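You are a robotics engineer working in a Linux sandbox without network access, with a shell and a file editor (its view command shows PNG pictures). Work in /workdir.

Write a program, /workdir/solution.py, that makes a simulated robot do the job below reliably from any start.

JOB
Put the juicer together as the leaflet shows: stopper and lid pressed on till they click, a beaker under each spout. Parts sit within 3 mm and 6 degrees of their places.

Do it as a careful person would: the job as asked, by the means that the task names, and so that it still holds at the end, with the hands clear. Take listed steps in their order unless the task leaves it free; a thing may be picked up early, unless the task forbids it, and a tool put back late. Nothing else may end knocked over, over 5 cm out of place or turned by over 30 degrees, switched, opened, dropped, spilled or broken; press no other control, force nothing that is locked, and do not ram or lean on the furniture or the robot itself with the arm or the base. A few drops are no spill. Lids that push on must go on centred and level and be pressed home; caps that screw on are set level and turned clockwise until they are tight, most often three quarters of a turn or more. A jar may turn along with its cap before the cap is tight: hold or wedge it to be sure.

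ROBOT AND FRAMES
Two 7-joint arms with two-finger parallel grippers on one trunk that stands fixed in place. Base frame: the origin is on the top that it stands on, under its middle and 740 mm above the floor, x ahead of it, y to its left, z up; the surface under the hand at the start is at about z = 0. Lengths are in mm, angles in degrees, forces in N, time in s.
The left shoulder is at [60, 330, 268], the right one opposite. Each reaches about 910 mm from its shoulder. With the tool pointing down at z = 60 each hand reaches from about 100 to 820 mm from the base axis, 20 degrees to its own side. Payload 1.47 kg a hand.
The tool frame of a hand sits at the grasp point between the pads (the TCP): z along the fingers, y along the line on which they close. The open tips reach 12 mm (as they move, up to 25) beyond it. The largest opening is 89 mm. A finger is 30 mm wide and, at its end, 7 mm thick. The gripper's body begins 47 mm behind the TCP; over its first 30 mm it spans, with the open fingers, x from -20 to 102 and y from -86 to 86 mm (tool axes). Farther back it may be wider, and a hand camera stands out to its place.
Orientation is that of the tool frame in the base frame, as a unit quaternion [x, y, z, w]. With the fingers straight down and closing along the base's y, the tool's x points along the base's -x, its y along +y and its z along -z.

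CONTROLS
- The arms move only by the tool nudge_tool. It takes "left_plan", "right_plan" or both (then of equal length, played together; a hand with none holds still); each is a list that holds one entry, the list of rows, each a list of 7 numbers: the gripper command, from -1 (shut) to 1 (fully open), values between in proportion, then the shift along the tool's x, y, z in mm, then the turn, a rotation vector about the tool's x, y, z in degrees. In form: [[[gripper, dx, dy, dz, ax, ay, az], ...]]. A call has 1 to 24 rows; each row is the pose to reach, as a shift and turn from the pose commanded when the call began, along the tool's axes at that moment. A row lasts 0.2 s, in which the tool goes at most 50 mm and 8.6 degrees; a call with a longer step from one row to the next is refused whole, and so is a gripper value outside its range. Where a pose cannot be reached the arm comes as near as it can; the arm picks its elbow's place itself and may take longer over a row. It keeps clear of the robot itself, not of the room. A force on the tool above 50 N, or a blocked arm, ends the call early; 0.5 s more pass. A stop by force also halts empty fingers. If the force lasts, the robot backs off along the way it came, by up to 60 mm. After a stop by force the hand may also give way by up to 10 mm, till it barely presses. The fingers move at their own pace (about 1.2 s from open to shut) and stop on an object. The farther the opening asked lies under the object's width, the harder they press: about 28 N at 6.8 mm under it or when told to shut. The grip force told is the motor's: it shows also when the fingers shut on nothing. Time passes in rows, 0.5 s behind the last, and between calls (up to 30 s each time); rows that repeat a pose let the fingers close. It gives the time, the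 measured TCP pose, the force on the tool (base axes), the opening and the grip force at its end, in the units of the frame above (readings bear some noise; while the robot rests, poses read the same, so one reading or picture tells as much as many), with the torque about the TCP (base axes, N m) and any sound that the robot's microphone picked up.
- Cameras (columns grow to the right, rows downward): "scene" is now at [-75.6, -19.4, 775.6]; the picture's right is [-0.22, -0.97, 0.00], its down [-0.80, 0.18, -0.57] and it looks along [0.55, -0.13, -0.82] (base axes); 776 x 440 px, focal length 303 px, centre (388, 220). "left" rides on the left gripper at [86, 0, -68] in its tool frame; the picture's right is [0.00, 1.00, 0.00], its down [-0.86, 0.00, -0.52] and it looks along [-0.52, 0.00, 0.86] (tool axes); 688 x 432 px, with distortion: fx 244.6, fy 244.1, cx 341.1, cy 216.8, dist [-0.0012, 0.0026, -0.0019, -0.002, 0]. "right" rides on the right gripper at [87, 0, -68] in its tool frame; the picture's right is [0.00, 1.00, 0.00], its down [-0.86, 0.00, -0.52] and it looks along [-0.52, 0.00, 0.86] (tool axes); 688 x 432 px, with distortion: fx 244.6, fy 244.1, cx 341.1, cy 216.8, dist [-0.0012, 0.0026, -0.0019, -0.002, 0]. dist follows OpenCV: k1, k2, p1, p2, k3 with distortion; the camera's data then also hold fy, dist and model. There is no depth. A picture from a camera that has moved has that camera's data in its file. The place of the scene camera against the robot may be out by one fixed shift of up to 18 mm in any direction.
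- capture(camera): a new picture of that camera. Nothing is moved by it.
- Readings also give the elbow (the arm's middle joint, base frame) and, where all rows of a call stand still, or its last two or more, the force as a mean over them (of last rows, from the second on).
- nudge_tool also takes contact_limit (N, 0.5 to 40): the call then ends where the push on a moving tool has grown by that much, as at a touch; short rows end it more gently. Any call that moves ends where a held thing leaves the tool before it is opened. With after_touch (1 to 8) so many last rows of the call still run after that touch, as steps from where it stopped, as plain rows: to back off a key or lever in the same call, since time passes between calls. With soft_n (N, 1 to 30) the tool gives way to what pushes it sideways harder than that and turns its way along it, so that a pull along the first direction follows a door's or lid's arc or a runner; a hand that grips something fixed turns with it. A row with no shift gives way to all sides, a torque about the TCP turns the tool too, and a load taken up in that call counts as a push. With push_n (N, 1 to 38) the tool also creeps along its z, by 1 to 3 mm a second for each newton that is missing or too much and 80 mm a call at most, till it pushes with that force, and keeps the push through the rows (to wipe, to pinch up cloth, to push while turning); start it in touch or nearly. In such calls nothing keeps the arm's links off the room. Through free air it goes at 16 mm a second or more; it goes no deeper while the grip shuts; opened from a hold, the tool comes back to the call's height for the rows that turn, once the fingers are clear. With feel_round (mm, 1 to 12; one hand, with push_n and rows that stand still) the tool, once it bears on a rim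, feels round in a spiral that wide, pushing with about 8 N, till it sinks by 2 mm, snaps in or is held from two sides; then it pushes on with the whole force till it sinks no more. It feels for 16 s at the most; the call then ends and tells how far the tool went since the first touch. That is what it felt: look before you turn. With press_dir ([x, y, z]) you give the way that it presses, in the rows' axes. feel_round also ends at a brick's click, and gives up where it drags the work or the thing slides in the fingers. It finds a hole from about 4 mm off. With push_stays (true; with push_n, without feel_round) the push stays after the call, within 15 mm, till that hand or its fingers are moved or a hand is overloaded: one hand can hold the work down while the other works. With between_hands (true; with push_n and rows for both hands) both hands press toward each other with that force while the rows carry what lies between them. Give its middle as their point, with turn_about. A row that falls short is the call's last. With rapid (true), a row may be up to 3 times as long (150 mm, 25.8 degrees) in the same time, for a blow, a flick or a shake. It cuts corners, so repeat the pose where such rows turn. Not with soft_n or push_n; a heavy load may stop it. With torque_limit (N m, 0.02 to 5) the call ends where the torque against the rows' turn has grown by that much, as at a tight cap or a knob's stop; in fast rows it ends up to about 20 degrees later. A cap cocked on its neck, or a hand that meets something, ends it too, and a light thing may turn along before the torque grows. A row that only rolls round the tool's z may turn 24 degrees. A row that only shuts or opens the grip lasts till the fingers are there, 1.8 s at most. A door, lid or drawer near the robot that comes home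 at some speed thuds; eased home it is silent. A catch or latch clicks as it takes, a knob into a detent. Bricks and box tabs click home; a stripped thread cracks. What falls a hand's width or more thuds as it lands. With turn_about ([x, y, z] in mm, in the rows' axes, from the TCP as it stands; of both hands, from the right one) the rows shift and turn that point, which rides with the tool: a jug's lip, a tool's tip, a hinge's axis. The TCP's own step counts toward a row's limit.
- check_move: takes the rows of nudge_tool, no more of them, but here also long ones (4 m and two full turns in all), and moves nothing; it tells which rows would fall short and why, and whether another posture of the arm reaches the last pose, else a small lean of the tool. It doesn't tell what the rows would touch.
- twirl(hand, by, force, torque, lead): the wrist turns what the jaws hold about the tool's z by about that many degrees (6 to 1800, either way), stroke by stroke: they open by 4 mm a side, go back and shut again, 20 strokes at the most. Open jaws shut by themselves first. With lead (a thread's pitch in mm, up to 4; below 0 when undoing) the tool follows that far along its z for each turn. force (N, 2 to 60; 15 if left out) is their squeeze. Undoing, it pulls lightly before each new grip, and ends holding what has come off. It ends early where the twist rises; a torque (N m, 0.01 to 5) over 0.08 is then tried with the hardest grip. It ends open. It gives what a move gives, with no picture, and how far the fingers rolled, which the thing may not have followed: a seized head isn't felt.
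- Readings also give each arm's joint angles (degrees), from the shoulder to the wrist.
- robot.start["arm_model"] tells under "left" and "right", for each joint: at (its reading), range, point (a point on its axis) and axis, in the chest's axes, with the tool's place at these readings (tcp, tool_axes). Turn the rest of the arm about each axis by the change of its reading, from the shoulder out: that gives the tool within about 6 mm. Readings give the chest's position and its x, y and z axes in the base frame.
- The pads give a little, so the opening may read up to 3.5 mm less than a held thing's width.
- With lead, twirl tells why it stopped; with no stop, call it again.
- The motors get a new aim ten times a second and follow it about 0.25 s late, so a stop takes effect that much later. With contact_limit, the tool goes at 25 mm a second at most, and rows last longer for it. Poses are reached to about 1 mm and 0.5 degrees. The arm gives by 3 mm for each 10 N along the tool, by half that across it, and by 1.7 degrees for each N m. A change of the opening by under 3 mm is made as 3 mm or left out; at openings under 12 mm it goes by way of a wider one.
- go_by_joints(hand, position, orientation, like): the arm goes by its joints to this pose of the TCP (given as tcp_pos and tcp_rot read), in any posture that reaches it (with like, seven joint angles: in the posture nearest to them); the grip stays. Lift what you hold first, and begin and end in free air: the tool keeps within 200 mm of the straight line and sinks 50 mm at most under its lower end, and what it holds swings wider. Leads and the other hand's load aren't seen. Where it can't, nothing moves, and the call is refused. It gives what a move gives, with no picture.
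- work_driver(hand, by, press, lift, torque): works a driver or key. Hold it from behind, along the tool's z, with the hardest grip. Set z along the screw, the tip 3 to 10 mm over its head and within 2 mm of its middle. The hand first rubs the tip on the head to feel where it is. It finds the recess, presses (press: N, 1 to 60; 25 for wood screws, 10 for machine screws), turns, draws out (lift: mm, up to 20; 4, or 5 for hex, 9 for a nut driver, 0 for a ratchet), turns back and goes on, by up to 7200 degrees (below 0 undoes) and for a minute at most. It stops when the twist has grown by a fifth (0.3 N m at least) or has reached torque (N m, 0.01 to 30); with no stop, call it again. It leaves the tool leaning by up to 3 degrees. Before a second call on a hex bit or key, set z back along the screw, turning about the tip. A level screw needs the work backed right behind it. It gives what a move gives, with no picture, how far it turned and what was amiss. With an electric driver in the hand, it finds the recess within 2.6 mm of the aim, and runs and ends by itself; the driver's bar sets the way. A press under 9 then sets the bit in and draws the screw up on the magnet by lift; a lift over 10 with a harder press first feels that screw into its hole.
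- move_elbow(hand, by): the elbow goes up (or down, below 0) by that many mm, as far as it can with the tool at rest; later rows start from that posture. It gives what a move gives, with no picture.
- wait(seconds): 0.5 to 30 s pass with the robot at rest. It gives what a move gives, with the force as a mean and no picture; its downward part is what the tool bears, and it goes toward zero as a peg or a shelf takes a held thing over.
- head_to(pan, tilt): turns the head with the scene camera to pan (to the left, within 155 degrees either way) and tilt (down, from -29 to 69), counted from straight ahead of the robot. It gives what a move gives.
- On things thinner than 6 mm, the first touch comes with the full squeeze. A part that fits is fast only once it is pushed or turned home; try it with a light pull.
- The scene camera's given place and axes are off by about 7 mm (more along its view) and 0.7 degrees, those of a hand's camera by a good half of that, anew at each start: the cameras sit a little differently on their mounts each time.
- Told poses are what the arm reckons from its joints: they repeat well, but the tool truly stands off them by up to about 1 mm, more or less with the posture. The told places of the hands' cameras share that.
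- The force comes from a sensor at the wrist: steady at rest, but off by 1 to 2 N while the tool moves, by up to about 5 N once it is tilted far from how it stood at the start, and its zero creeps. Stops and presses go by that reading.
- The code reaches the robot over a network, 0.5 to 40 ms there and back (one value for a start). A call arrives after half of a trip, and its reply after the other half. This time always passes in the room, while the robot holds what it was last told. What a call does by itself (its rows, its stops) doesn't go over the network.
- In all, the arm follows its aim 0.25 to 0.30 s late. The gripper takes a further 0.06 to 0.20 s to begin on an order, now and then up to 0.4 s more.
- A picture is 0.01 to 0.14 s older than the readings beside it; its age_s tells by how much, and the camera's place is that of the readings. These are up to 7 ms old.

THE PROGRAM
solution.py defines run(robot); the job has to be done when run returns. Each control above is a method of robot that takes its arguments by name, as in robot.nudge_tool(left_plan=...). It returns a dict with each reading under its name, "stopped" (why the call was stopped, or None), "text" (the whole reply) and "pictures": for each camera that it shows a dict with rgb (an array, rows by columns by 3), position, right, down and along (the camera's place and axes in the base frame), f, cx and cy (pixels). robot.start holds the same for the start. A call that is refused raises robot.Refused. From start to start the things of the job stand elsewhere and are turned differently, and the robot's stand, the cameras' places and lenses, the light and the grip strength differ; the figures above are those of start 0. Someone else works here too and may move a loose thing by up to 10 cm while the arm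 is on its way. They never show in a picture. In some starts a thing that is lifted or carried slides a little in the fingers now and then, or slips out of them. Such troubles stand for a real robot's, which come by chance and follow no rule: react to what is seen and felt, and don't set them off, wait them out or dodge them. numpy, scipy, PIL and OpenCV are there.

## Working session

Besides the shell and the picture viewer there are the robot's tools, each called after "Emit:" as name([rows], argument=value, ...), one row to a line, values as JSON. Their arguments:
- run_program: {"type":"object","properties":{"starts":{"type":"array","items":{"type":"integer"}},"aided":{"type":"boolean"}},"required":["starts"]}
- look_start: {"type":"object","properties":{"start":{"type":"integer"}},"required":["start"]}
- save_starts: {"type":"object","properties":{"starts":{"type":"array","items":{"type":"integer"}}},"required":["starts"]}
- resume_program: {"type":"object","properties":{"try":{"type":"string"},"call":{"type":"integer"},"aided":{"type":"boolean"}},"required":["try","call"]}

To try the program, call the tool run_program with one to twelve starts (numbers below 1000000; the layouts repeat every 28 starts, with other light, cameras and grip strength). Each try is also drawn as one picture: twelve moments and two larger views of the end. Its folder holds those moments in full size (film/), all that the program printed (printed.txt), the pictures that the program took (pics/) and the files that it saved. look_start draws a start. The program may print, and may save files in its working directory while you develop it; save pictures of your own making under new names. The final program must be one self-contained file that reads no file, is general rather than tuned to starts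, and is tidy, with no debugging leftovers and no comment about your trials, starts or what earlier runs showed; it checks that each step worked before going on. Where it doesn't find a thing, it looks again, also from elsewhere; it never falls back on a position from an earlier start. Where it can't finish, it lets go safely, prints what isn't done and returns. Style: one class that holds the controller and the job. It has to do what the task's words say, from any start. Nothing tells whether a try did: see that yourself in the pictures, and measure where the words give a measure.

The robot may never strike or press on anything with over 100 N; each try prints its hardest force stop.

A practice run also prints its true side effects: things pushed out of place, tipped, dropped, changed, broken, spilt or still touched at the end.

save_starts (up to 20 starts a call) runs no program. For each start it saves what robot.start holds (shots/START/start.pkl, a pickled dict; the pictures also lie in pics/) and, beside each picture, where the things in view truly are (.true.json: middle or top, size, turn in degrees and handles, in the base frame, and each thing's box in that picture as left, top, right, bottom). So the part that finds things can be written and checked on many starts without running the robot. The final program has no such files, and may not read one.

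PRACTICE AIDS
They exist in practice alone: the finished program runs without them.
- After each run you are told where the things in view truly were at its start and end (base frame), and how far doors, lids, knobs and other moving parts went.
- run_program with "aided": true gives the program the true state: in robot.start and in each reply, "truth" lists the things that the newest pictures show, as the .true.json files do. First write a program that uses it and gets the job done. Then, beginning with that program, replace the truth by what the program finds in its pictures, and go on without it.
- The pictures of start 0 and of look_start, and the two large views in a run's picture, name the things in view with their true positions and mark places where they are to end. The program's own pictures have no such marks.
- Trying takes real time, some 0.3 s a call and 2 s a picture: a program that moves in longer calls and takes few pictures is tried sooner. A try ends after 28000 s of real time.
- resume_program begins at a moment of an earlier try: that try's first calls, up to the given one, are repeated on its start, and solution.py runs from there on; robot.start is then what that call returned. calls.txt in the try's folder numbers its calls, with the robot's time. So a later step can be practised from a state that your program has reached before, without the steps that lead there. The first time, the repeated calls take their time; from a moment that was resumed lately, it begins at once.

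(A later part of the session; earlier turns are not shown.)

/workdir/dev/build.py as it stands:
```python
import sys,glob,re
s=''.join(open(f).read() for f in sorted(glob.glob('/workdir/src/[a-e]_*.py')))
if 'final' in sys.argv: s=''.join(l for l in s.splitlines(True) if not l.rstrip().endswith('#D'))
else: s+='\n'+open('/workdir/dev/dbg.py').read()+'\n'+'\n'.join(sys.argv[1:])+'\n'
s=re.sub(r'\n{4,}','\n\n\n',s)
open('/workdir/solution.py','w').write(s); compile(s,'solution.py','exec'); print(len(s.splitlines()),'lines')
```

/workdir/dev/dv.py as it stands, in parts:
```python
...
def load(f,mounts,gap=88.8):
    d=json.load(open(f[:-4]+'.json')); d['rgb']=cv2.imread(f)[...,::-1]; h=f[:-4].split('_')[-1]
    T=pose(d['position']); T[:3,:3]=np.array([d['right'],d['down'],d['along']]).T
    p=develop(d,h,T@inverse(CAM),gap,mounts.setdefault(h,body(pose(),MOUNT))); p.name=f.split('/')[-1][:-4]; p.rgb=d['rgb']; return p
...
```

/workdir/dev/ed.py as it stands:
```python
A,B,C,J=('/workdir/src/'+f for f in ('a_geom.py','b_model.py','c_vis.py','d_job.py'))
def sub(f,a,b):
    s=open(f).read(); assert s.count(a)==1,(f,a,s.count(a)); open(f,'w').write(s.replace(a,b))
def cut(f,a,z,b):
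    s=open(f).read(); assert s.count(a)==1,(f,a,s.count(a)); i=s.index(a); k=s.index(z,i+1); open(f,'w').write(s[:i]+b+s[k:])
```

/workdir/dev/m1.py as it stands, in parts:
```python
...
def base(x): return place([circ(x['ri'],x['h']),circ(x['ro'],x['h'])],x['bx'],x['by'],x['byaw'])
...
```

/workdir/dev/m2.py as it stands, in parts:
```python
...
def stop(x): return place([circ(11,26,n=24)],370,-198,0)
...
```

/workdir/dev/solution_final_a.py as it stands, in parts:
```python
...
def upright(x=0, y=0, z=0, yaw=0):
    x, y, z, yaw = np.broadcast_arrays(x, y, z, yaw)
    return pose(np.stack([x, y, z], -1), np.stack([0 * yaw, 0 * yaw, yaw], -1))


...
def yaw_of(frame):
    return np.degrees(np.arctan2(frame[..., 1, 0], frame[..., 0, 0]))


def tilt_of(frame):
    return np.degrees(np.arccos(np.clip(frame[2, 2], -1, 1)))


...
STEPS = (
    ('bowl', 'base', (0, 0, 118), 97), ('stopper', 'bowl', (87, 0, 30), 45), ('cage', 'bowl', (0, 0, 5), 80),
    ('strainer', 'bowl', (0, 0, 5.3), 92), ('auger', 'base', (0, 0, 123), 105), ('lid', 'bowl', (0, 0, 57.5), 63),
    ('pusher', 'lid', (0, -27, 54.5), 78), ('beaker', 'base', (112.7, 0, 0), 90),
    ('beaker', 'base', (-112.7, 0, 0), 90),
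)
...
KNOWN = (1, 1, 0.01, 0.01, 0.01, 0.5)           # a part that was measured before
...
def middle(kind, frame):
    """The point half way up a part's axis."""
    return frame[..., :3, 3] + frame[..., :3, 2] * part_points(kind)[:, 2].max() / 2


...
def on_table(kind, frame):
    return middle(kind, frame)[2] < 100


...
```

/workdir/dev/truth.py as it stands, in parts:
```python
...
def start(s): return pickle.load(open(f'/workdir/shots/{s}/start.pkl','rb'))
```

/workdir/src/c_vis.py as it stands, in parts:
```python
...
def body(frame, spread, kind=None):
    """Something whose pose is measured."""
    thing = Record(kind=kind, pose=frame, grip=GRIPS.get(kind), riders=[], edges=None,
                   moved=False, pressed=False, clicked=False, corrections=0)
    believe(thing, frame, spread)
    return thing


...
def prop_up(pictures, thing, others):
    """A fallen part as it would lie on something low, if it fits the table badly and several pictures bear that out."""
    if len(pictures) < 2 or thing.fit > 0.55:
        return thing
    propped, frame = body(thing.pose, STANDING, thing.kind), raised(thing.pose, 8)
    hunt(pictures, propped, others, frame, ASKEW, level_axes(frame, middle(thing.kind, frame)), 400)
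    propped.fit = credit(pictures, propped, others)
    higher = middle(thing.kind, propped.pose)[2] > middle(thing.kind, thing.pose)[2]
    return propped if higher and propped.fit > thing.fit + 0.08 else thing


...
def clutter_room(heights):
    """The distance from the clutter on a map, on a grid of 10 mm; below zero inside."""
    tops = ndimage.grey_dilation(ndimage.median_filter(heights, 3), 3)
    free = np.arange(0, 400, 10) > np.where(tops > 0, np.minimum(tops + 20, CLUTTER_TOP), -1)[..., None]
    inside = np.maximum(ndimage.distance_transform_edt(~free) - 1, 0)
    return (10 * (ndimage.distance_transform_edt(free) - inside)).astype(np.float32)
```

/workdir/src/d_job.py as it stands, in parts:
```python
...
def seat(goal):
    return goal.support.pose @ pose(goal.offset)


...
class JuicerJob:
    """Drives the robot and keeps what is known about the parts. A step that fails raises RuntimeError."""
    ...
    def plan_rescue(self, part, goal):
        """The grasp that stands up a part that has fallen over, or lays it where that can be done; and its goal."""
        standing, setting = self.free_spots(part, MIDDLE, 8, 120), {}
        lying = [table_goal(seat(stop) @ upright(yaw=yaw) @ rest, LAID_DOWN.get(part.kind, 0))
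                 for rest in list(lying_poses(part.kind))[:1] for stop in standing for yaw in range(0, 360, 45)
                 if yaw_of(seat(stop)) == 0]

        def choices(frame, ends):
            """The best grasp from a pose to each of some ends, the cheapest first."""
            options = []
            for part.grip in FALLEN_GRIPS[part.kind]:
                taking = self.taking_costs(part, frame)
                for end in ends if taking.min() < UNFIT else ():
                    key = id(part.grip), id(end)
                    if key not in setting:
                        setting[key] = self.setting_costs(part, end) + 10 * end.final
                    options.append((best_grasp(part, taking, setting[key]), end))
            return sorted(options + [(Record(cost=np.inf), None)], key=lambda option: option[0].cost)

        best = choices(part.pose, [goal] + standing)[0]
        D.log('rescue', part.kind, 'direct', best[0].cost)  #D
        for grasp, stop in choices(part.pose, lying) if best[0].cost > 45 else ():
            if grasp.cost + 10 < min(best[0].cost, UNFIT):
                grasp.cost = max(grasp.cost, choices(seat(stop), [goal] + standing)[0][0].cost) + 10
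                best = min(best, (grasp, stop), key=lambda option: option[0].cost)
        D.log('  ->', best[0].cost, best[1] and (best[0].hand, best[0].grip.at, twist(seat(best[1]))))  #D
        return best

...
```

```bash
cd /workdir && grep -n "held\|set pusher" runs/041_start51/dbg.txt | awk -F'[][]' '$2>=459 && $2<=556' | cut -c1-150 | head -40; grep -n "pusher" runs/041_start44/dbg.txt | grep -v "track\|carry" | cut -c1-170 | head -50
```

```text
241:[469] held pusher gap 49.2 first 0.82 [ 0.5  0.1 -0.9  0.1 -0.3  0. ]
242:[473] held pusher gap 49.2 steady 0.74 [-0.2  0.2  0.2  0.1  0.   0. ]
244:[477] held pusher gap 49.2 steady 0.66 [-0.6  0.2  0.7  0.4  0.4  0. ]
245:[477] held pusher gap 49.2 slid 0.70 [-0.7  0.5 -1.4  0.   6.6 -2.2]
246:[477] held pusher gap 49.2 SLID 0.80 [-0.4  0.4 -1.6 -0.1  7.6 -2. ]
248:[479] held pusher gap 49.2 steady 0.77 [ 0.2 -0.1  0.3 -0.1 -0.1 -0. ]
250:[481] set pusher short [ 0.1 -0.1 49.3] [0.7, 1.6, 0.9]
251:[483] held pusher gap 49.2 steady 0.66 [ 0.   0.1 -0.1  0.1  0.   0. ]
252:[483] held pusher gap 49.2 slid 0.72 [ 0.1  0.4 -0.1 -0.1  0.1 -1.2]
253:[483] held pusher gap 49.2 slid 0.70 [ 1.2 -0.8 -0.3  0.9  1.8  2.1]
263:[491] held pusher gap 48.7 steady 0.26 [ 0.2  0.1 -0.2  0.1 -0.2 -0. ]
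264:[491] held pusher gap 48.7 SLID 0.70 [-1.2  0.1 -3.5  0.9  0.3  2.9]
265:[491] held pusher gap 48.7 slid 0.69 [ 0.4 -0.4 -3.2  1.4  1.6  2.4]
267:[493] held pusher gap 48.7 steady 0.77 [-0.2  0.1 -0.2 -0.1  0.1  0. ]
269:[496] set pusher short [ 0.2  0.5 48.8] [0.9, 1.5, 0.8]
270:[499] held pusher gap 48.7 steady 0.72 [-0.  -0.1 -0.1 -0.3 -0.   0. ]
280:[507] held pusher gap 48.7 steady 0.57 [-0.1 -0.1 -0.2 -0.1  0.1  0. ]
281:[507] held pusher gap 48.7 SLID 0.66 [-2.8  0.  -0.2  0.1 -4.4  4.3]
282:[507] held pusher gap 48.7 slid 0.69 [-2.9  0.5 -0.2 -0.4 -4.5  5.2]
284:[509] held pusher gap 48.7 steady 0.68 [-0.2  0.1  0.1  0.1  0.  -0. ]
285:[509] held pusher gap 48.7 SLID 0.74 [-1.9  0.2 -0.1 -0.1 -2.3 -0.6]
287:[512] set pusher short [ 0.5  0.7 48.2] [1.2, 0.3, -0.3]
288:[515] held pusher gap 48.7 steady 0.64 [ 0.2 -0.1 -0.   0.  -0.1 -0. ]
289:[515] held pusher gap 48.7 SLID 0.73 [ 1.9 -0.3 -0.1  0.3  2.8  0.9]
298:[522] held pusher gap 48.7 steady 0.74 [-0.   0.  -0.1 -0.1 -0.   0. ]
300:[524] set pusher short [ 1.4  1.  47.2] [1.1, 3.7, 1.2]
301:[526] held pusher gap 48.7 steady 0.74 [-0.1 -0.1  0.3 -0.1 -0.   0. ]
310:[533] held pusher gap 48.7 steady 0.75 [ 0.1 -0.1 -0.1 -0.2 -0.1  0. ]
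312:[536] set pusher short [ 0.1  0.8 48.6] [0.9, 2.6, 0.8]
313:[539] held pusher gap 48.7 steady 0.76 [ 0.   0.1  0.1  0.1 -0.1  0. ]
322:[546] held pusher gap 48.7 steady 0.74 [-0.  -0.  -0.1 -0.1 -0.1  0. ]
324:[549] set pusher short [ 0.1  0.4 50.2] [0.1, 1.1, 1.1]
326:[552] held pusher gap 48.7 steady 0.75 [-0.1  0.   0.1 -0.  -0.   0. ]
330:[553] held pusher gap 48.7 steady 0.74 [-0.   0.   0.  -0.1 -0.1  0. ]
334:[554] held pusher gap 48.7 steady 0.72 [-0.1  0.1  0.  -0.1 -0.1  0. ]
338:[555] held pusher gap 48.7 steady 0.71 [-0.1  0.  -0.   0.  -0.   0. ]
342:[556] held pusher gap 48.7 steady 0.74 [-0.  0.  0. -0. -0.  0.]
10:[29]      pusher 0.70@[330.  124.9  39. ]t0 -0.0 next [0.19, 0.31, 0.15]
196:[399] plan pusher taking [0. 2.] setting [0.8 1.3]
200:[408] recognise pusher 0.08@[326.7 133.   39. ]t0 0.69@[288.6 166.6  39. ]t0 0.31@[294.  162.4  38.3]t180 0.00@[ 450.2 -161.   269. ]t0
201:[408] plan pusher taking [0.  2.2] setting [0.8 1.3]
204:[410] plan pusher taking [0.1 2.2] setting [0.8 1.3]
208:[420] held pusher gap 49.1 first 0.89 [ 0.7  0.   0.1  0.4 -0.5  0. ]
209:[429] DROPPED pusher [355.1 -22.  196.1]
210:[429] TROUBLE the pusher slipped out of the fingers
211:[441] recognise pusher 0.01@[334.  -31.7  39. ]t0 0.11@[132.6 -27.8  39. ]t0 0.13@[231.5 158.   39. ]t0 0.66@[205.6 176.   22.3]t84 0.04@[ 524.3 -371.7   22.3]t84 0.0
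222:[472] rescue pusher direct 27.724347031824408
226:[484] held pusher gap 38.2 first 0.92 [-0.  -0.2  0.7 -1.  -0.2 -0. ]
227:[488] held pusher gap 38.2 steady 0.87 [-0.2 -0.3  0.2  0.2  0.1 -0. ]
230:[493] held pusher gap 38.2 steady 0.81 [ 0.5  0.2 -0.3  0.1  0.1 -0. ]
233:[496] set pusher short [ 0.1  0.3 36.9] [-0.3, 0.6, 3.2]
234:[499] held pusher gap 38.2 steady 0.81 [ 0.3 -0.2 -0.5  0.  -0.  -0. ]
237:[503] held pusher gap 38.2 steady 0.81 [-0.2  0.   0.2 -0.   0.  -0. ]
240:[506] set pusher short [ 0.9  0.7 49.8] [0.1, 0.7, 1.2]
241:[509] held pusher gap 38.2 steady 0.81 [ 0.3  0.  -0.3  0.  -0.1 -0. ]
244:[513] held pusher gap 38.2 steady 0.80 [-0.2  0.  -0.1 -0.1  0.  -0. ]
247:[517] set pusher short [ 0.3  0.3 36.3] [-0.5, 0.8, 2.6]
248:[521] held pusher gap 38.2 steady 0.80 [-0.   0.1  0.3 -0.   0.  -0. ]
251:[525] held pusher gap 38.2 steady 0.80 [ 0.3  0.  -0.3  0.1 -0.  -0. ]
254:[529] set pusher short [ 0.3  0.5 36.4] [-0.2, 0.7, 2.5]
255:[533] held pusher gap 38.2 steady 0.79 [-0.3 -0.1  0.6  0.   0.  -0. ]
258:[537] held pusher gap 38.2 steady 0.81 [ 0.   0.  -0.2 -0.1 -0.1 -0. ]
261:[540] set pusher short [ 0.4  0.1 36.8] [0.0, 0.7, 3.0]
262:[543] held pusher gap 38.2 steady 0.82 [ 0.2 -0.1  0.   0.1  0.1 -0. ]
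265:[547] held pusher gap 38.2 steady 0.83 [ 0.   0.2 -0.  -0.1 -0.  -0. ]
268:[551] set pusher short [ 0.1 -0.1 36.6] [-0.2, 0.6, 2.6]
269:[554] TROUBLE the pusher does not go into its place
270:[555] held pusher gap 38.2 steady 0.79 [ 0.2 -0.1 -0.2  0.   0.1 -0. ]
274:[556] held pusher gap 38.2 steady 0.77 [ 0. -0. -0.  0.  0. -0.]
278:[557] held pusher gap 38.2 steady 0.80 [ 0.1 -0.1 -0.   0.   0.  -0. ]
282:[558] held pusher gap 38.2 steady 0.81 [-0.  0. -0. -0.  0. -0.]
286:[559] held pusher gap 38.2 steady 0.80 [-0. -0.  0.  0. -0. -0.]
316:[597] recognise pusher 0.00@[ 464.2 -280.6   39. ]t0 0.00@[ 448.5 -161.4  269. ]t0
328:[637]      pusher 0.85@[ 449.6 -162.1  268. ]t1 -136.7 next [0.33, 0.18, 0.15, 0.16]
335:[638] sits pusher 0 [-1.5  0.7 -1. ] tilt 1.0 turn 137.3
341:[645] sits pusher 2 [-2.4 -0.5 -1.9] tilt 1.6 turn 137.3
342:[645] == done pusher clock 1150.7 real 2168 cpu 275
```

```bash
cd /workdir && PYTHONPATH=dev python3 - <<'E'
from ed import *
sub(C,"propped.fit > thing.fit + 0.08 else thing","propped.fit > max(thing.fit + 0.08, 0.5) else thing")
sub(J,"""                 if yaw_of(seat(stop)) == 0]

""","""                 if yaw_of(seat(stop)) == 0]
        if part.kind != 'pusher':                       # the chute takes it only from an upright grip
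            standing.insert(0, goal)

""")
sub(J,"best = choices(part.pose, [goal] + standing)[0]","best = choices(part.pose, standing)[0]")
sub(J,"choices(seat(stop), [goal] + standing)[0][0].cost","choices(seat(stop), standing)[0][0].cost")
E
grep -n "def plan_rescue" -A34 src/d_job.py
cat > dev/t103.py <<'E'
from dv import *
class Dm:
    def __getattr__(s,k): return lambda *a,**kw: None
    def log(s,*a): print('   ',*a)
import dv; dv.D=D=Dm()
for run,n in (('041_start51',458),('041_start44',472),('041_start37',338),('041_start37',382)):
    P,L=pickle.load(open(f'/workdir/runs/{run}/log.pkl','rb')); e=next(p for p in P if p['n']>n)
    J=JuicerJob(Record(start=TR.start(2),Refused=KeyError))
    J.heights,J.walls,_,J.arms=pickle.load(open(f'/workdir/runs/{run}/map1.pkl','rb')); J.room=clutter_room(J.heights)
    J.fixtures=[body(upright(),KNOWN,'post')]+[body(a.foot,KNOWN,'column') for a in J.arms.values()]
    ts=[body(f,KNOWN,k) for k,f in e['things']]; J.base=ts[0]; J.loose=ts[1:]; J.base.riders=[t for t in ts if t.kind not in('leaflet',) and not on_table(t.kind,t.pose)]
    part=next(t for t in ts if t.kind=='pusher'); J.part=part
    J.goal=Record(support=next(t for t in ts if t.kind=='lid'),offset=STEPS[6][2],rise=78,drop=8,final=True)
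    t0=time.time(); print(run,n,middle('pusher',part.pose),round(tilt_of(part.pose))); g,stop=J.plan_rescue(part,J.goal); print('  final' if stop and stop.final else '  stop',round(time.time()-t0),'s')
E
cd dev && OMP_NUM_THREADS=1 python3 t103.py
```

```text
600:    def plan_rescue(self, part, goal):
601-        """The grasp that stands up a part that has fallen over, or lays it where that can be done; and its goal."""
602-        standing, setting = self.free_spots(part, MIDDLE, 8, 120), {}
603-        lying = [table_goal(seat(stop) @ upright(yaw=yaw) @ rest, LAID_DOWN.get(part.kind, 0))
604-                 for rest in list(lying_poses(part.kind))[:1] for stop in standing for yaw in range(0, 360, 45)
605-                 if yaw_of(seat(stop)) == 0]
606-        if part.kind != 'pusher':                       # the chute takes it only from an upright grip
607-            standing.insert(0, goal)
608-
609-        def choices(frame, ends):
610-            """The best grasp from a pose to each of some ends, the cheapest first."""
611-            options = []
612-            for part.grip in FALLEN_GRIPS[part.kind]:
613-                taking = self.taking_costs(part, frame)
614-                for end in ends if taking.min() < UNFIT else ():
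615-                    key = id(part.grip), id(end)
616-                    if key not in setting:
617-                        setting[key] = self.setting_costs(part, end) + 10 * end.final
618-                    options.append((best_grasp(part, taking, setting[key]), end))
619-            return sorted(options + [(Record(cost=np.inf), None)], key=lambda option: option[0].cost)
620-
621-        best = choices(part.pose, standing)[0]
622-        D.log('rescue', part.kind, 'direct', best[0].cost)  #D
623-        for grasp, stop in choices(part.pose, lying) if best[0].cost > 45 else ():
624-            if grasp.cost + 10 < min(best[0].cost, UNFIT):
625-                grasp.cost = max(grasp.cost, choices(seat(stop), standing)[0][0].cost) + 10
626-                best = min(best, (grasp, stop), key=lambda option: option[0].cost)
627-        D.log('  ->', best[0].cost, best[1] and (best[0].hand, best[0].grip.at, twist(seat(best[1]))))  #D
628-        return best
629-
630-    def plan(self, part, goal):
631-        """The grasp that brings a part to its goal, or to a stop from where that can be done; and which of them."""
632-        part.grip = GRIPS[part.kind]
633-        taking, setting = self.taking_costs(part, part.pose), self.setting_costs(part, goal)
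634-        D.log('plan', part.kind, 'taking', taking.min(1), 'setting', setting.min(1))  #D
041_start51 458 [393.72  -5.16  22.32] 84
    rescue pusher direct 211.63205578977983
      -> 18.277491390230924 ('right', (0, 0, 69), array([181.24, 120.  ,  17.99,  64.57,  64.57,  72.18]))
  stop 36 s
041_start44 472 [205.63 176.05  22.31] 84
    rescue pusher direct 174.5799788882411
      -> 19.550798791094866 ('right', (0, 0, 30), array([301.24,   0.  ,  17.99,  64.57,  64.57,  72.18]))
  stop 42 s
041_start37 338 [ 247.79 -255.71   38.3 ] 180
    rescue pusher direct 302.79181240754434
      -> 22.605583944840483 ('right', (0, 0, 30), array([432.59,  47.41,  17.99,  78.97,  32.71,  36.56]))
  stop 20 s
041_start37 382 [460.72  21.16  22.32] 84
    rescue pusher direct 4.0175487215797085
      -> 4.0175487215797085 ('right', (0, 0, 69), array([460.,  20.,   0.,   0.,   0.,   0.]))
  stop 6 s
```

```bash
cd /workdir && PYTHONPATH=dev python3 - <<'E'
from ed import *
sub(J,"""        if part.kind != 'pusher':                       # the chute takes it only from an upright grip
            standing.insert(0, goal)
""","""        uprights = standing if part.kind == 'pusher' else [goal] + standing     # the chute needs a grip from above
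""")
sub(J,"best = choices(part.pose, standing)[0]","best = choices(part.pose, uprights)[0]")
sub(J,"choices(seat(stop), standing)[0][0].cost","choices(seat(stop), uprights)[0][0].cost")
E
python3 dev/build.py final && python3 dev/lint.py && cp solution.py dev/solution_final_b.py && diff dev/solution_final_a.py solution.py; ls -d runs/*_start35[0-9] runs/*_start36[0-9] 2>/dev/null
```

```text
2226 lines
lines 2226 long []
unused ['__init__']
never read [None]
debug []
737c737
<     if thing.kind in SOLIDS and not thing.riders and carry(thing.pose, part_points(thing.kind))[:, 2].min() < 4:
---
>     if thing.kind in SOLIDS and not (thing.riders or thing.edges) and on_table(thing.kind, thing.pose):
1037,1038c1037,1038
<     _, weight = fits(pictures, thing, others, thing.pose[None])
<     return judge(pictures, thing, others) * min(weight / MARKS[thing.kind][1] / 4.5, 1)
---
>     shown, whole = (fits(pictures, thing, screens, thing.pose[None])[1] for screens in (others, []))
>     return judge(pictures, thing, others) * min(shown / MARKS[thing.kind][1] / 4.5, 1) * min(1.8 * shown / whole, 1)
1079a1080,1090
> def prop_up(pictures, thing, others):
>     """A fallen part as it would lie on something low, if it fits the table badly and several pictures bear that out."""
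>     if len(pictures) < 2 or thing.fit > 0.55:
>         return thing
>     propped, frame = body(thing.pose, STANDING, thing.kind), raised(thing.pose, 8)
>     hunt(pictures, propped, others, frame, ASKEW, level_axes(frame, middle(thing.kind, frame)), 400)
>     propped.fit = credit(pictures, propped, others)
>     higher = middle(thing.kind, propped.pose)[2] > middle(thing.kind, thing.pose)[2]
>     return propped if higher and propped.fit > max(thing.fit + 0.08, 0.5) else thing
> 
> 
1123c1134
<     """Whether a thing that was spotted stands in none of some others. The stopper may stand in its holder."""
---
>     """Whether a spotted thing stands neither in the table nor in some others. The stopper may stand in its holder."""
1125,1127c1136,1139
<     return not any(distance(points, other.kind, other.pose).min() < -8
<                    or (other.kind in GRIPS and on_table(other.kind, other.pose) and overlap(thing, other))
<                    for other in others if other.kind != 'holder')
---
>     return points[:, 2].min() > -20 and not any(
>         distance(points, other.kind, other.pose).min() < -8
>         or (other.kind in GRIPS and on_table(other.kind, other.pose) and overlap(thing, other))
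>         for other in others if other.kind != 'holder')
1590c1602,1603
<                 candidates.append((size_up_leaning if is_keyed(kind) else size_up_lying)(near, kind, place, others))
---
>                 thing = (size_up_leaning if is_keyed(kind) else size_up_lying)(near, kind, place, others)
>                 candidates.append(prop_up(near, thing, others))
1692a1706
>         uprights = standing if part.kind == 'pusher' else [goal] + standing     # the chute needs a grip from above
1706c1720
<         best = choices(part.pose, [goal] + standing)[0]
---
>         best = choices(part.pose, uprights)[0]
1709c1723
<                 grasp.cost = max(grasp.cost, choices(seat(stop), [goal] + standing)[0][0].cost) + 10
---
>                 grasp.cost = max(grasp.cost, choices(seat(stop), uprights)[0][0].cost) + 10
```

Emit:
run_program(starts=[350,351,352,353,354,355,356,357,358,359,360,361])

```text
start 350: the program ran to its end; ended at 633 s after 427 calls; force stops 0; side effects: none; picture: runs/042_start350/film.png
truly, at the start (base frame, mm): juicer base middle [289.0, -292.0, 99.0], turned 167.0 degrees; juicer bowl middle [297.0, -518.0, 31.0], turned 8.0 degrees; wiper cage middle [93.0, -179.0, 36.0], turned -140.0 degrees; strainer middle [489.0, -312.0, 43.0], turned -33.0 degrees; auger middle [170.0, 87.0, 49.0], turned -4.0 degrees; pusher middle [292.0, 43.0, 39.0], turned 55.0 degrees; beaker middle [400.0, -59.0, 50.0], turned -26.0 degrees; beaker middle [339.0, -796.0, 50.0], turned 87.0 degrees; spout stopper middle [654.0, -387.0, 13.0], turned 153.0 degrees; juicer lid middle [541.0, -712.0, 58.0], turned -158.0 degrees; leaflet middle [642.0, 0.0, 133.0], turned -90.0 degrees; empty kale pouch middle [428.0, 170.0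, 60.0], turned 0.0 degrees; empty carrot pouch middle [293.0, 170.0, 60.0], turned 0.0 degrees; empty carrot pouch middle [428.0, 255.0, 60.0], turned 0.0 degrees; stopper holder middle [483.0, -490.0, 8.0], turned -90.0 degrees; empty kale pouch middle [293.0, 255.0, 60.0], turned 0.0 degrees
truly, at the end (base frame, mm): juicer base middle [289.0, -292.0, 99.0], turned 167.0 degrees; juicer bowl middle [286.0, -294.0, 149.0], turned 166.0 degrees; wiper cage middle [291.0, -287.0, 159.0], turned 167.0 degrees; strainer middle [291.0, -287.0, 166.0], turned 116.0 degrees; auger middle [291.0, -287.0, 172.0], turned 163.0 degrees; pusher middle [297.0, -261.0, 269.0], turned 13.0 degrees; beaker middle [181.0, -262.0, 50.0], turned -116.0 degrees; spout stopper middle [206.0, -266.0, 161.0], turned -58.0 degrees; juicer lid middle [290.0, -292.0, 233.0], turned 166.0 degrees
The juicer is put together.

start 351: the program ran to its end; ended at 683 s after 444 calls; force stops 0; side effects: none; picture: runs/042_start351/film.png
truly, at the start (base frame, mm): juicer base middle [217.0, -111.0, 99.0], turned 131.0 degrees; juicer bowl middle [191.0, -490.0, 31.0], turned -85.0 degrees; wiper cage middle [219.0, 70.0, 36.0], turned -90.0 degrees; strainer middle [442.0, 168.0, 43.0], turned 46.0 degrees; auger middle [194.0, 237.0, 49.0], turned -13.0 degrees; pusher middle [337.0, 300.0, 39.0], turned -108.0 degrees; beaker middle [418.0, 12.0, 50.0], turned 94.0 degrees; beaker middle [369.0, -594.0, 50.0], turned -54.0 degrees; spout stopper middle [591.0, -120.0, 13.0], turned -165.0 degrees; juicer lid middle [471.0, -452.0, 58.0], turned 171.0 degrees; leaflet middle [645.0, 229.0, 133.0], turned -92.0 degrees; empty kale pouch middle [428.0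, 370.0, 60.0], turned 0.0 degrees; empty carrot pouch middle [293.0, 370.0, 60.0], turned 0.0 degrees; stopper holder middle [483.0, -290.0, 8.0], turned -90.0 degrees
truly, at the end (base frame, mm): juicer base middle [217.0, -111.0, 99.0], turned 131.0 degrees; juicer bowl middle [213.0, -111.0, 149.0], turned 131.0 degrees; wiper cage middle [220.0, -108.0, 159.0], turned -51.0 degrees; strainer middle [219.0, -108.0, 166.0], turned 147.0 degrees; auger middle [220.0, -107.0, 172.0], turned 163.0 degrees; pusher middle [239.0, -90.0, 268.0], turned 9.0 degrees; beaker middle [147.0, -23.0, 50.0], turned -99.0 degrees; beaker middle [294.0, -191.0, 50.0], turned 81.0 degrees; spout stopper middle [163.0, -42.0, 161.0], turned 116.0 degrees; juicer lid middle [216.0, -111.0, 232.0], turned 132.0 degrees; small croquette middle [222.0, -792.0, 17.0], turned -90.0 degrees; short divider middle [329.0, -860.0, 27.0], turned -90.0 degrees; chicken bite middle [223.0, -861.0, 20.0], turned -90.0 degrees; small croquette middle [142.0, -792.0, 17.0], turned -90.0 degrees; filling stand middle [357.0, 695.0, 71.0], turned -90.0 degrees; long divider middle [377.0, -860.0, 27.0], turned -90.0 degrees
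The juicer is put together.

start 352: the program ran to its end; ended at 986 s after 625 calls; force stops 0; side effects: none; picture: runs/042_start352/film.png
truly, at the start (base frame, mm): juicer base middle [420.0, -160.0, 99.0], turned 87.0 degrees; juicer bowl middle [308.0, -387.0, 31.0], turned 72.0 degrees; wiper cage middle [167.0, -147.0, 36.0], turned -2.0 degrees; strainer middle [318.0, 22.0, 43.0], turned 84.0 degrees; auger middle [449.0, 39.0, 49.0], turned -143.0 degrees; pusher middle [331.0, 124.0, 39.0], turned 179.0 degrees; beaker middle [167.0, 148.0, 50.0], turned 50.0 degrees; beaker middle [311.0, -712.0, 50.0], turned -98.0 degrees; spout stopper middle [654.0, -246.0, 13.0], turned 69.0 degrees; juicer lid middle [532.0, -524.0, 58.0], turned -66.0 degrees; leaflet middle [641.0, 140.0, 133.0], turned -92.0 degrees; stopper holder middle [483.0, -390.0, 8.0], turned -90.0 degrees; empty kale pouch middle [428.0, 270.0, 60.0], turned 0.0 degrees; empty carrot pouch middle [428.0, 355.0, 60.0], turned 0.0 degrees; empty carrot pouch middle [293.0, 270.0, 60.0], turned 0.0 degrees
truly, at the end (base frame, mm): juicer base middle [420.0, -160.0, 99.0], turned 87.0 degrees; juicer bowl middle [418.0, -157.0, 149.0], turned 86.0 degrees; wiper cage middle [426.0, -160.0, 159.0], turned -95.0 degrees; strainer middle [427.0, -160.0, 166.0], turned -58.0 degrees; auger middle [425.0, -160.0, 172.0], turned -52.0 degrees; pusher middle [452.0, -161.0, 269.0], turned -34.0 degrees; beaker middle [432.0, -48.0, 50.0], turned -98.0 degrees; beaker middle [419.0, -272.0, 50.0], turned 25.0 degrees; spout stopper middle [431.0, -73.0, 161.0], turned -160.0 degrees; juicer lid middle [420.0, -160.0, 233.0], turned 87.0 degrees; small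 croquette middle [223.0, -892.0, 17.0], turned -90.0 degrees; blue bridge middle [240.0, 595.0, 5.0], turned -90.0 degrees; filling stand middle [357.0, 595.0, 71.0], turned -90.0 degrees; small croquette middle [143.0, -892.0, 17.0], turned -90.0 degrees
beaker: the beaker did not come away
The juicer is put together.

start 353: the program ran to its end; ended at 599 s after 413 calls; force stops 0; side effects: none; picture: runs/042_start353/film.png
truly, at the start (base frame, mm): juicer base middle [297.0, -311.0, 99.0], turned -71.0 degrees; juicer bowl middle [206.0, -591.0, 31.0], turned -142.0 degrees; wiper cage middle [192.0, -119.0, 36.0], turned -62.0 degrees; strainer middle [410.0, -77.0, 43.0], turned 91.0 degrees; auger middle [255.0, 70.0, 49.0], turned 22.0 degrees; pusher middle [378.0, 40.0, 39.0], turned 83.0 degrees; beaker middle [486.0, 76.0, 50.0], turned 173.0 degrees; beaker middle [444.0, -800.0, 50.0], turned 104.0 degrees; spout stopper middle [488.0, -377.0, 13.0], turned 138.0 degrees; juicer lid middle [449.0, -612.0, 58.0], turned 179.0 degrees; leaflet middle [640.0, -24.0, 133.0], turned -91.0 degrees; empty kale pouch middle [428.0, 170.0, 60.0], turned 0.0 degrees; empty carrot pouch middle [293.0, 170.0, 60.0], turned 0.0 degrees; empty carrot pouch middle [428.0, 255.0, 60.0], turned 0.0 degrees; empty kale pouch middle [293.0, 255.0, 60.0], turned 0.0 degrees; small croquette middle [222.0, -992.0, 17.0], turned -90.0 degrees
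truly, at the end (base frame, mm): juicer base middle [297.0, -311.0, 99.0], turned -71.0 degrees; juicer bowl middle [300.0, -312.0, 149.0], turned -71.0 degrees; wiper cage middle [292.0, -313.0, 159.0], turned -70.0 degrees; strainer middle [292.0, -314.0, 166.0], turned -160.0 degrees; auger middle [293.0, -313.0, 172.0], turned -43.0 degrees; pusher middle [267.0, -322.0, 269.0], turned -64.0 degrees; beaker middle [254.0, -207.0, 50.0], turned 28.0 degrees; juicer lid middle [297.0, -311.0, 233.0], turned -71.0 degrees
The juicer is put together.

start 354: the program ran to its end; ended at 642 s after 415 calls; force stops 0; side effects: none; picture: runs/042_start354/film.png
truly, at the start (base frame, mm): juicer base middle [400.0, 55.0, 99.0], turned -1.0 degrees; juicer bowl middle [257.0, -303.0, 31.0], turned -175.0 degrees; wiper cage middle [434.0, 244.0, 36.0], turned 86.0 degrees; strainer middle [191.0, -100.0, 43.0], turned 71.0 degrees; auger middle [148.0, 172.0, 49.0], turned 2.0 degrees; pusher middle [320.0, 323.0, 39.0], turned -43.0 degrees; beaker middle [432.0, 351.0, 50.0], turned -85.0 degrees; beaker middle [279.0, -459.0, 50.0], turned 27.0 degrees; spout stopper middle [575.0, -48.0, 13.0], turned -158.0 degrees; juicer lid middle [473.0, -323.0, 58.0], turned 86.0 degrees; empty carrot pouch middle [293.0, 470.0, 60.0], turned 0.0 degrees; empty kale pouch middle [428.0, 470.0, 60.0], turned 0.0 degrees; empty kale pouch middle [293.0, 555.0, 60.0], turned 0.0 degrees; empty carrot pouch middle [428.0, 555.0, 60.0], turned 0.0 degrees; leaflet middle [614.0, 329.0, 133.0], turned -91.0 degrees; stopper holder middle [483.0, -190.0, 8.0], turned -90.0 degrees
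truly, at the end (base frame, mm): juicer base middle [400.0, 55.0, 99.0], turned -1.0 degrees; juicer bowl middle [403.0, 58.0, 149.0], turned -1.0 degrees; wiper cage middle [401.0, 50.0, 159.0], turned -1.0 degrees; strainer middle [401.0, 49.0, 166.0], turned 178.0 degrees; auger middle [401.0, 50.0, 172.0], turned 1.0 degrees; pusher middle [400.0, 24.0, 269.0], turned -59.0 degrees; beaker middle [513.0, 48.0, 50.0], turned -29.0 degrees; beaker middle [289.0, 53.0, 50.0], turned -109.0 degrees; spout stopper middle [487.0, 49.0, 161.0], turned -159.0 degrees; juicer lid middle [400.0, 55.0, 233.0], turned -1.0 degrees; short divider middle [329.0, -760.0, 27.0], turned -90.0 degrees; chicken bite middle [223.0, -761.0, 20.0], turned -90.0 degrees; small croquette middle [222.0, -692.0, 17.0], turned -90.0 degrees; long divider middle [377.0, -760.0, 27.0], turned -90.0 degrees; rice roll slice middle [223.0, -828.0, 16.0], turned -90.0 degrees; chicken bite middle [143.0, -761.0, 20.0], turned -90.0 degrees
The juicer is put together.

start 355: the program ran to its end; ended at 645 s after 424 calls; force stops 0; side effects: none; picture: runs/042_start355/film.png
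truly, at the start (base frame, mm): juicer base middle [321.0, -116.0, 99.0], turned -24.0 degrees; juicer bowl middle [236.0, -414.0, 31.0], turned 84.0 degrees; wiper cage middle [248.0, 83.0, 36.0], turned -173.0 degrees; strainer middle [480.0, 87.0, 43.0], turned 170.0 degrees; auger middle [186.0, 216.0, 49.0], turned 172.0 degrees; pusher middle [282.0, 284.0, 39.0], turned 90.0 degrees; beaker middle [375.0, 136.0, 50.0], turned -77.0 degrees; beaker middle [485.0, -633.0, 50.0], turned -82.0 degrees; spout stopper middle [532.0, -200.0, 13.0], turned 130.0 degrees; juicer lid middle [455.0, -453.0, 58.0], turned -58.0 degrees; empty kale pouch middle [428.0, 370.0, 60.0], turned 0.0 degrees; leaflet middle [649.0, 177.0, 133.0], turned -90.0 degrees; stopper holder middle [483.0, -290.0, 8.0], turned -90.0 degrees; empty carrot pouch middle [293.0, 370.0, 60.0], turned 0.0 degrees; empty carrot pouch middle [428.0, 455.0, 60.0], turned 0.0 degrees; empty kale pouch middle [293.0, 455.0, 60.0], turned 0.0 degrees
truly, at the end (base frame, mm): juicer base middle [321.0, -116.0, 99.0], turned -24.0 degrees; juicer bowl middle [324.0, -115.0, 149.0], turned -24.0 degrees; wiper cage middle [319.0, -121.0, 159.0], turned 155.0 degrees; strainer middle [319.0, -121.0, 166.0], turned 11.0 degrees; auger middle [319.0, -122.0, 172.0], turned -152.0 degrees; pusher middle [308.0, -146.0, 268.0], turned 63.0 degrees; beaker middle [422.0, -168.0, 50.0], turned 79.0 degrees; beaker middle [216.0, -76.0, 50.0], turned -30.0 degrees; spout stopper middle [398.0, -157.0, 161.0], turned 122.0 degrees; juicer lid middle [321.0, -116.0, 232.0], turned -25.0 degrees; small croquette middle [223.0, -792.0, 17.0], turned -90.0 degrees; blue bridge middle [240.0, 695.0, 5.0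], turned -90.0 degrees; short divider middle [329.0, -860.0, 27.0], turned -90.0 degrees; chicken bite middle [223.0, -861.0, 20.0], turned -90.0 degrees; small croquette middle [143.0, -792.0, 17.0], turned -90.0 degrees; filling stand middle [357.0, 695.0, 71.0], turned -90.0 degrees
The juicer is put together.

start 356: the program ran to its end; ended at 601 s after 405 calls; force stops 0; side effects: none; picture: runs/042_start356/film.png
truly, at the start (base frame, mm): juicer base middle [339.0, -23.0, 99.0], turned -79.0 degrees; juicer bowl middle [233.0, -396.0, 31.0], turned 86.0 degrees; wiper cage middle [405.0, 168.0, 36.0], turned -87.0 degrees; strainer middle [516.0, -177.0, 43.0], turned -3.0 degrees; auger middle [174.0, 111.0, 49.0], turned -61.0 degrees; pusher middle [237.0, 220.0, 39.0], turned 178.0 degrees; beaker middle [394.0, 282.0, 50.0], turned 144.0 degrees; beaker middle [377.0, -167.0, 50.0], turned 6.0 degrees; spout stopper middle [269.0, -222.0, 13.0], turned 132.0 degrees; juicer lid middle [424.0, -510.0, 58.0], turned -177.0 degrees; empty kale pouch middle [428.0, 370.0, 60.0], turned 0.0 degrees; empty carrot pouch middle [293.0, 370.0, 60.0], turned 0.0 degrees; leaflet middle [612.0, 198.0, 133.0], turned -92.0 degrees; empty carrot pouch middle [428.0, 455.0, 60.0], turned 0.0 degrees; empty kale pouch middle [293.0, 455.0, 60.0], turned 0.0 degrees; stopper holder middle [483.0, -290.0, 8.0], turned -90.0 degrees
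truly, at the end (base frame, mm): juicer base middle [339.0, -23.0, 99.0], turned -79.0 degrees; juicer bowl middle [342.0, -25.0, 149.0], turned -79.0 degrees; wiper cage middle [333.0, -25.0, 159.0], turned -74.0 degrees; strainer middle [334.0, -24.0, 166.0], turned 36.0 degrees; auger middle [335.0, -25.0, 172.0], turned -139.0 degrees; pusher middle [308.0, -29.0, 269.0], turned -124.0 degrees; beaker middle [312.0, 86.0, 50.0], turned -24.0 degrees; beaker middle [355.0, -134.0, 50.0], turned 8.0 degrees; spout stopper middle [350.0, -110.0, 161.0], turned 83.0 degrees; juicer lid middle [339.0, -23.0, 233.0], turned -79.0 degrees; small croquette middle [223.0, -792.0, 17.0], turned -90.0 degrees; short divider middle [329.0, -860.0, 27.0], turned -90.0 degrees; chicken bite middle [223.0, -861.0, 20.0], turned -90.0 degrees; small croquette middle [143.0, -792.0, 17.0], turned -90.0 degrees; filling stand middle [357.0, 695.0, 71.0], turned -90.0 degrees; long divider middle [377.0, -860.0, 27.0], turned -90.0 degrees
The juicer is put together.

start 357: the program ran to its end; ended at 666 s after 451 calls; force stops 0; side effects: none; picture: runs/042_start357/film.png
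truly, at the start (base frame, mm): juicer base middle [241.0, -255.0, 99.0], turned 77.0 degrees; juicer bowl middle [182.0, -504.0, 31.0], turned 97.0 degrees; wiper cage middle [205.0, -31.0, 36.0], turned 39.0 degrees; strainer middle [444.0, -53.0, 43.0], turned 61.0 degrees; auger middle [280.0, 146.0, 49.0], turned 47.0 degrees; pusher middle [452.0, 183.0, 39.0], turned 129.0 degrees; beaker middle [428.0, 94.0, 50.0], turned -10.0 degrees; beaker middle [395.0, -561.0, 50.0], turned 123.0 degrees; spout stopper middle [411.0, -203.0, 13.0], turned 154.0 degrees; juicer lid middle [556.0, -224.0, 58.0], turned -59.0 degrees; stopper holder middle [483.0, -390.0, 8.0], turned -90.0 degrees; leaflet middle [642.0, 100.0, 133.0], turned -90.0 degrees; empty kale pouch middle [428.0, 270.0, 60.0], turned 0.0 degrees; empty carrot pouch middle [293.0, 270.0, 60.0], turned 0.0 degrees; empty carrot pouch middle [428.0, 355.0, 60.0], turned 0.0 degrees; empty kale pouch middle [293.0, 355.0, 60.0], turned 0.0 degrees
truly, at the end (base frame, mm): juicer base middle [240.0, -256.0, 99.0], turned 78.0 degrees; juicer bowl middle [238.0, -253.0, 149.0], turned 78.0 degrees; pusher middle [270.0, -262.0, 268.0], turned -151.0 degrees; beaker middle [269.0, -146.0, 50.0], turned -113.0 degrees; beaker middle [220.0, -366.0, 50.0], turned -145.0 degrees; spout stopper middle [262.0, -171.0, 161.0], turned 27.0 degrees; juicer lid middle [239.0, -255.0, 232.0], turned 78.0 degrees; small croquette middle [223.0, -892.0, 17.0], turned -90.0 degrees; filling stand middle [357.0, 595.0, 71.0], turned -90.0 degrees; small croquette middle [143.0, -892.0, 17.0], turned -90.0 degrees
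cage: the fingers did not close on the cage
The juicer is put together.

start 358: the program ran to its end; ended at 544 s after 356 calls; force stops 0; side effects: none; picture: runs/042_start358/film.png
truly, at the start (base frame, mm): juicer base middle [508.0, -367.0, 99.0], turned -93.0 degrees; juicer bowl middle [193.0, -521.0, 31.0], turned 95.0 degrees; wiper cage middle [308.0, -150.0, 36.0], turned -95.0 degrees; strainer middle [456.0, -130.0, 43.0], turned 100.0 degrees; auger middle [201.0, 93.0, 49.0], turned 172.0 degrees; pusher middle [334.0, 80.0, 39.0], turned -48.0 degrees; beaker middle [450.0, 22.0, 50.0], turned -92.0 degrees; beaker middle [348.0, -543.0, 50.0], turned -43.0 degrees; spout stopper middle [497.0, -220.0, 13.0], turned -138.0 degrees; juicer lid middle [599.0, -609.0, 58.0], turned 77.0 degrees; empty carrot pouch middle [293.0, 170.0, 60.0], turned 0.0 degrees; empty kale pouch middle [428.0, 170.0, 60.0], turned 0.0 degrees; empty kale pouch middle [293.0, 255.0, 60.0], turned 0.0 degrees; empty carrot pouch middle [428.0, 255.0, 60.0], turned 0.0 degrees; stopper holder middle [483.0, -490.0, 8.0], turned -90.0 degrees; leaflet middle [637.0, -5.0, 133.0], turned -92.0 degrees
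truly, at the end (base frame, mm): juicer base middle [508.0, -367.0, 99.0], turned -93.0 degrees; juicer bowl middle [511.0, -370.0, 149.0], turned -94.0 degrees; wiper cage middle [504.0, -367.0, 159.0], turned -93.0 degrees; strainer middle [505.0, -366.0, 166.0], turned -172.0 degrees; auger middle [504.0, -367.0, 172.0], turned 78.0 degrees; pusher middle [478.0, -365.0, 269.0], turned -6.0 degrees; beaker middle [510.0, -255.0, 50.0], turned -140.0 degrees; beaker middle [498.0, -478.0, 50.0], turned 44.0 degrees; spout stopper middle [498.0, -454.0, 161.0], turned -171.0 degrees; juicer lid middle [510.0, -367.0, 233.0], turned -94.0 degrees
The juicer is put together.

start 359: the program ran to its end; ended at 794 s after 488 calls; force stops 0; side effects: none; picture: runs/042_start359/film.png
truly, at the start (base frame, mm): juicer base middle [219.0, -80.0, 99.0], turned 158.0 degrees; juicer bowl middle [271.0, -322.0, 31.0], turned 157.0 degrees; wiper cage middle [91.0, 108.0, 36.0], turned -2.0 degrees; strainer middle [460.0, 115.0, 43.0], turned -112.0 degrees; auger middle [199.0, 278.0, 49.0], turned 98.0 degrees; pusher middle [336.0, 111.0, 39.0], turned -62.0 degrees; beaker middle [388.0, 280.0, 50.0], turned 152.0 degrees; beaker middle [288.0, -608.0, 50.0], turned 163.0 degrees; spout stopper middle [572.0, -241.0, 13.0], turned -140.0 degrees; juicer lid middle [599.0, -462.0, 58.0], turned 84.0 degrees; empty carrot pouch middle [293.0, 370.0, 60.0], turned 0.0 degrees; empty kale pouch middle [428.0, 370.0, 60.0], turned 0.0 degrees; stopper holder middle [483.0, -290.0, 8.0], turned -90.0 degrees; leaflet middle [642.0, 200.0, 133.0], turned -90.0 degrees; empty kale pouch middle [293.0, 455.0, 60.0], turned 0.0 degrees;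 empty carrot pouch middle [428.0, 455.0, 60.0], turned 0.0 degrees
truly, at the end (base frame, mm): juicer base middle [257.0, -60.0, 99.0], turned 158.0 degrees; juicer bowl middle [254.0, -62.0, 149.0], turned 158.0 degrees; wiper cage middle [259.0, -57.0, 159.0], turned -22.0 degrees; strainer middle [258.0, -57.0, 166.0], turned 30.0 degrees; auger middle [259.0, -57.0, 172.0], turned -89.0 degrees; pusher middle [270.0, -32.0, 269.0], turned 20.0 degrees; beaker middle [155.0, -15.0, 50.0], turned -27.0 degrees; beaker middle [363.0, -98.0, 50.0], turned 101.0 degrees; spout stopper middle [178.0, -24.0, 161.0], turned 152.0 degrees; juicer lid middle [257.0, -61.0, 233.0], turned 157.0 degrees; small croquette middle [223.0, -792.0, 17.0], turned -90.0 degrees; short divider middle [329.0, -860.0, 27.0], turned -90.0 degrees; chicken bite middle [223.0, -861.0, 20.0], turned -90.0 degrees; small croquette middle [143.0, -792.0, 17.0], turned -90.0 degrees; filling stand middle [357.0, 695.0, 71.0], turned -90.0 degrees; long divider middle [377.0, -860.0, 27.0], turned -90.0 degrees
The juicer is put together.

start 360: the program ran to its end; ended at 624 s after 416 calls; force stops 0; side effects: none; picture: runs/042_start360/film.png
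truly, at the start (base frame, mm): juicer base middle [346.0, -233.0, 99.0], turned 12.0 degrees; juicer bowl middle [374.0, -617.0, 31.0], turned 108.0 degrees; wiper cage middle [154.0, -110.0, 36.0], turned -42.0 degrees; strainer middle [427.0, -27.0, 43.0], turned -157.0 degrees; auger middle [126.0, 137.0, 49.0], turned 78.0 degrees; pusher middle [331.0, 154.0, 39.0], turned -136.0 degrees; beaker middle [428.0, 175.0, 50.0], turned 78.0 degrees; beaker middle [306.0, -415.0, 50.0], turned -33.0 degrees; spout stopper middle [495.0, -206.0, 13.0], turned -113.0 degrees; juicer lid middle [581.0, -558.0, 58.0], turned 92.0 degrees; stopper holder middle [483.0, -390.0, 8.0], turned -90.0 degrees; empty carrot pouch middle [293.0, 270.0, 60.0], turned 0.0 degrees; empty kale pouch middle [428.0, 270.0, 60.0], turned 0.0 degrees; leaflet middle [626.0, 75.0, 133.0], turned -90.0 degrees
truly, at the end (base frame, mm): juicer base middle [346.0, -233.0, 99.0], turned 12.0 degrees; juicer bowl middle [347.0, -231.0, 149.0], turned 12.0 degrees; wiper cage middle [347.0, -239.0, 159.0], turned -168.0 degrees; strainer middle [346.0, -239.0, 166.0], turned -100.0 degrees; auger middle [346.0, -238.0, 172.0], turned 90.0 degrees; pusher middle [352.0, -265.0, 268.0], turned -169.0 degrees; beaker middle [237.0, -261.0, 50.0], turned -86.0 degrees; beaker middle [456.0, -216.0, 50.0], turned 70.0 degrees; juicer lid middle [345.0, -233.0, 232.0], turned 12.0 degrees; small croquette middle [223.0, -892.0, 17.0], turned -90.0 degrees; blue bridge middle [240.0, 595.0, 5.0], turned -90.0 degrees; filling stand middle [357.0, 595.0, 71.0], turned -90.0 degrees; small croquette middle [143.0, -892.0, 17.0], turned -90.0 degrees
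The juicer is put together.

start 361: the program ran to its end; ended at 749 s after 457 calls; force stops 0; side effects: none; picture: runs/042_start361/film.png
truly, at the start (base frame, mm): juicer base middle [336.0, 46.0, 99.0], turned -83.0 degrees; juicer bowl middle [147.0, -144.0, 31.0], turned 168.0 degrees; wiper cage middle [150.0, 135.0, 36.0], turned 73.0 degrees; strainer middle [383.0, 270.0, 43.0], turned 141.0 degrees; auger middle [201.0, 439.0, 49.0], turned 75.0 degrees; pusher middle [379.0, 410.0, 39.0], turned 1.0 degrees; beaker middle [467.0, 441.0, 50.0], turned 1.0 degrees; beaker middle [344.0, -446.0, 50.0], turned -126.0 degrees; spout stopper middle [325.0, 166.0, 13.0], turned 144.0 degrees; juicer lid middle [554.0, -273.0, 58.0], turned 20.0 degrees; empty carrot pouch middle [293.0, 520.0, 60.0], turned 0.0 degrees; empty kale pouch middle [428.0, 520.0, 60.0], turned 0.0 degrees; empty kale pouch middle [293.0, 605.0, 60.0], turned 0.0 degrees; empty carrot pouch middle [428.0, 605.0, 60.0], turned 0.0 degrees; stopper holder middle [483.0, -140.0, 8.0], turned -90.0 degrees; leaflet middle [635.0, 395.0, 133.0], turned -89.0 degrees
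truly, at the end (base frame, mm): juicer base middle [336.0, 46.0, 99.0], turned -83.0 degrees; juicer bowl middle [339.0, 44.0, 149.0], turned -83.0 degrees; pusher middle [305.0, 43.0, 268.0], turned 113.0 degrees; beaker middle [317.0, 157.0, 50.0], turned -180.0 degrees; beaker middle [345.0, -65.0, 50.0], turned -179.0 degrees; spout stopper middle [342.0, -40.0, 161.0], turned -164.0 degrees; juicer lid middle [336.0, 47.0, 232.0], turned -84.0 degrees; short divider middle [329.0, -710.0, 27.0], turned -90.0 degrees; chicken bite middle [223.0, -711.0, 20.0], turned -90.0 degrees; rice roll slice middle [223.0, -778.0, 16.0], turned -90.0 degrees; long divider middle [377.0, -710.0, 27.0], turned -90.0 degrees; chicken bite middle [143.0, -711.0, 20.0], turned -90.0 degrees; small croquette middle [223.0, -642.0, 17.0], turned -90.0 degrees; rice roll slice middle [143.0, -778.0, 16.0], turned -90.0 degrees; steel food tray middle [183.0, -710.0, 6.0], turned -90.0 degrees; divider holder middle [353.0, -710.0, 7.0], turned -90.0 degrees
bowl: the stopper slipped out of the fingers
bowl: the left arm did not get there: stopped (left hand): the held thing left the tool; the commanded pose is now the measured one
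The juicer is put together.
```

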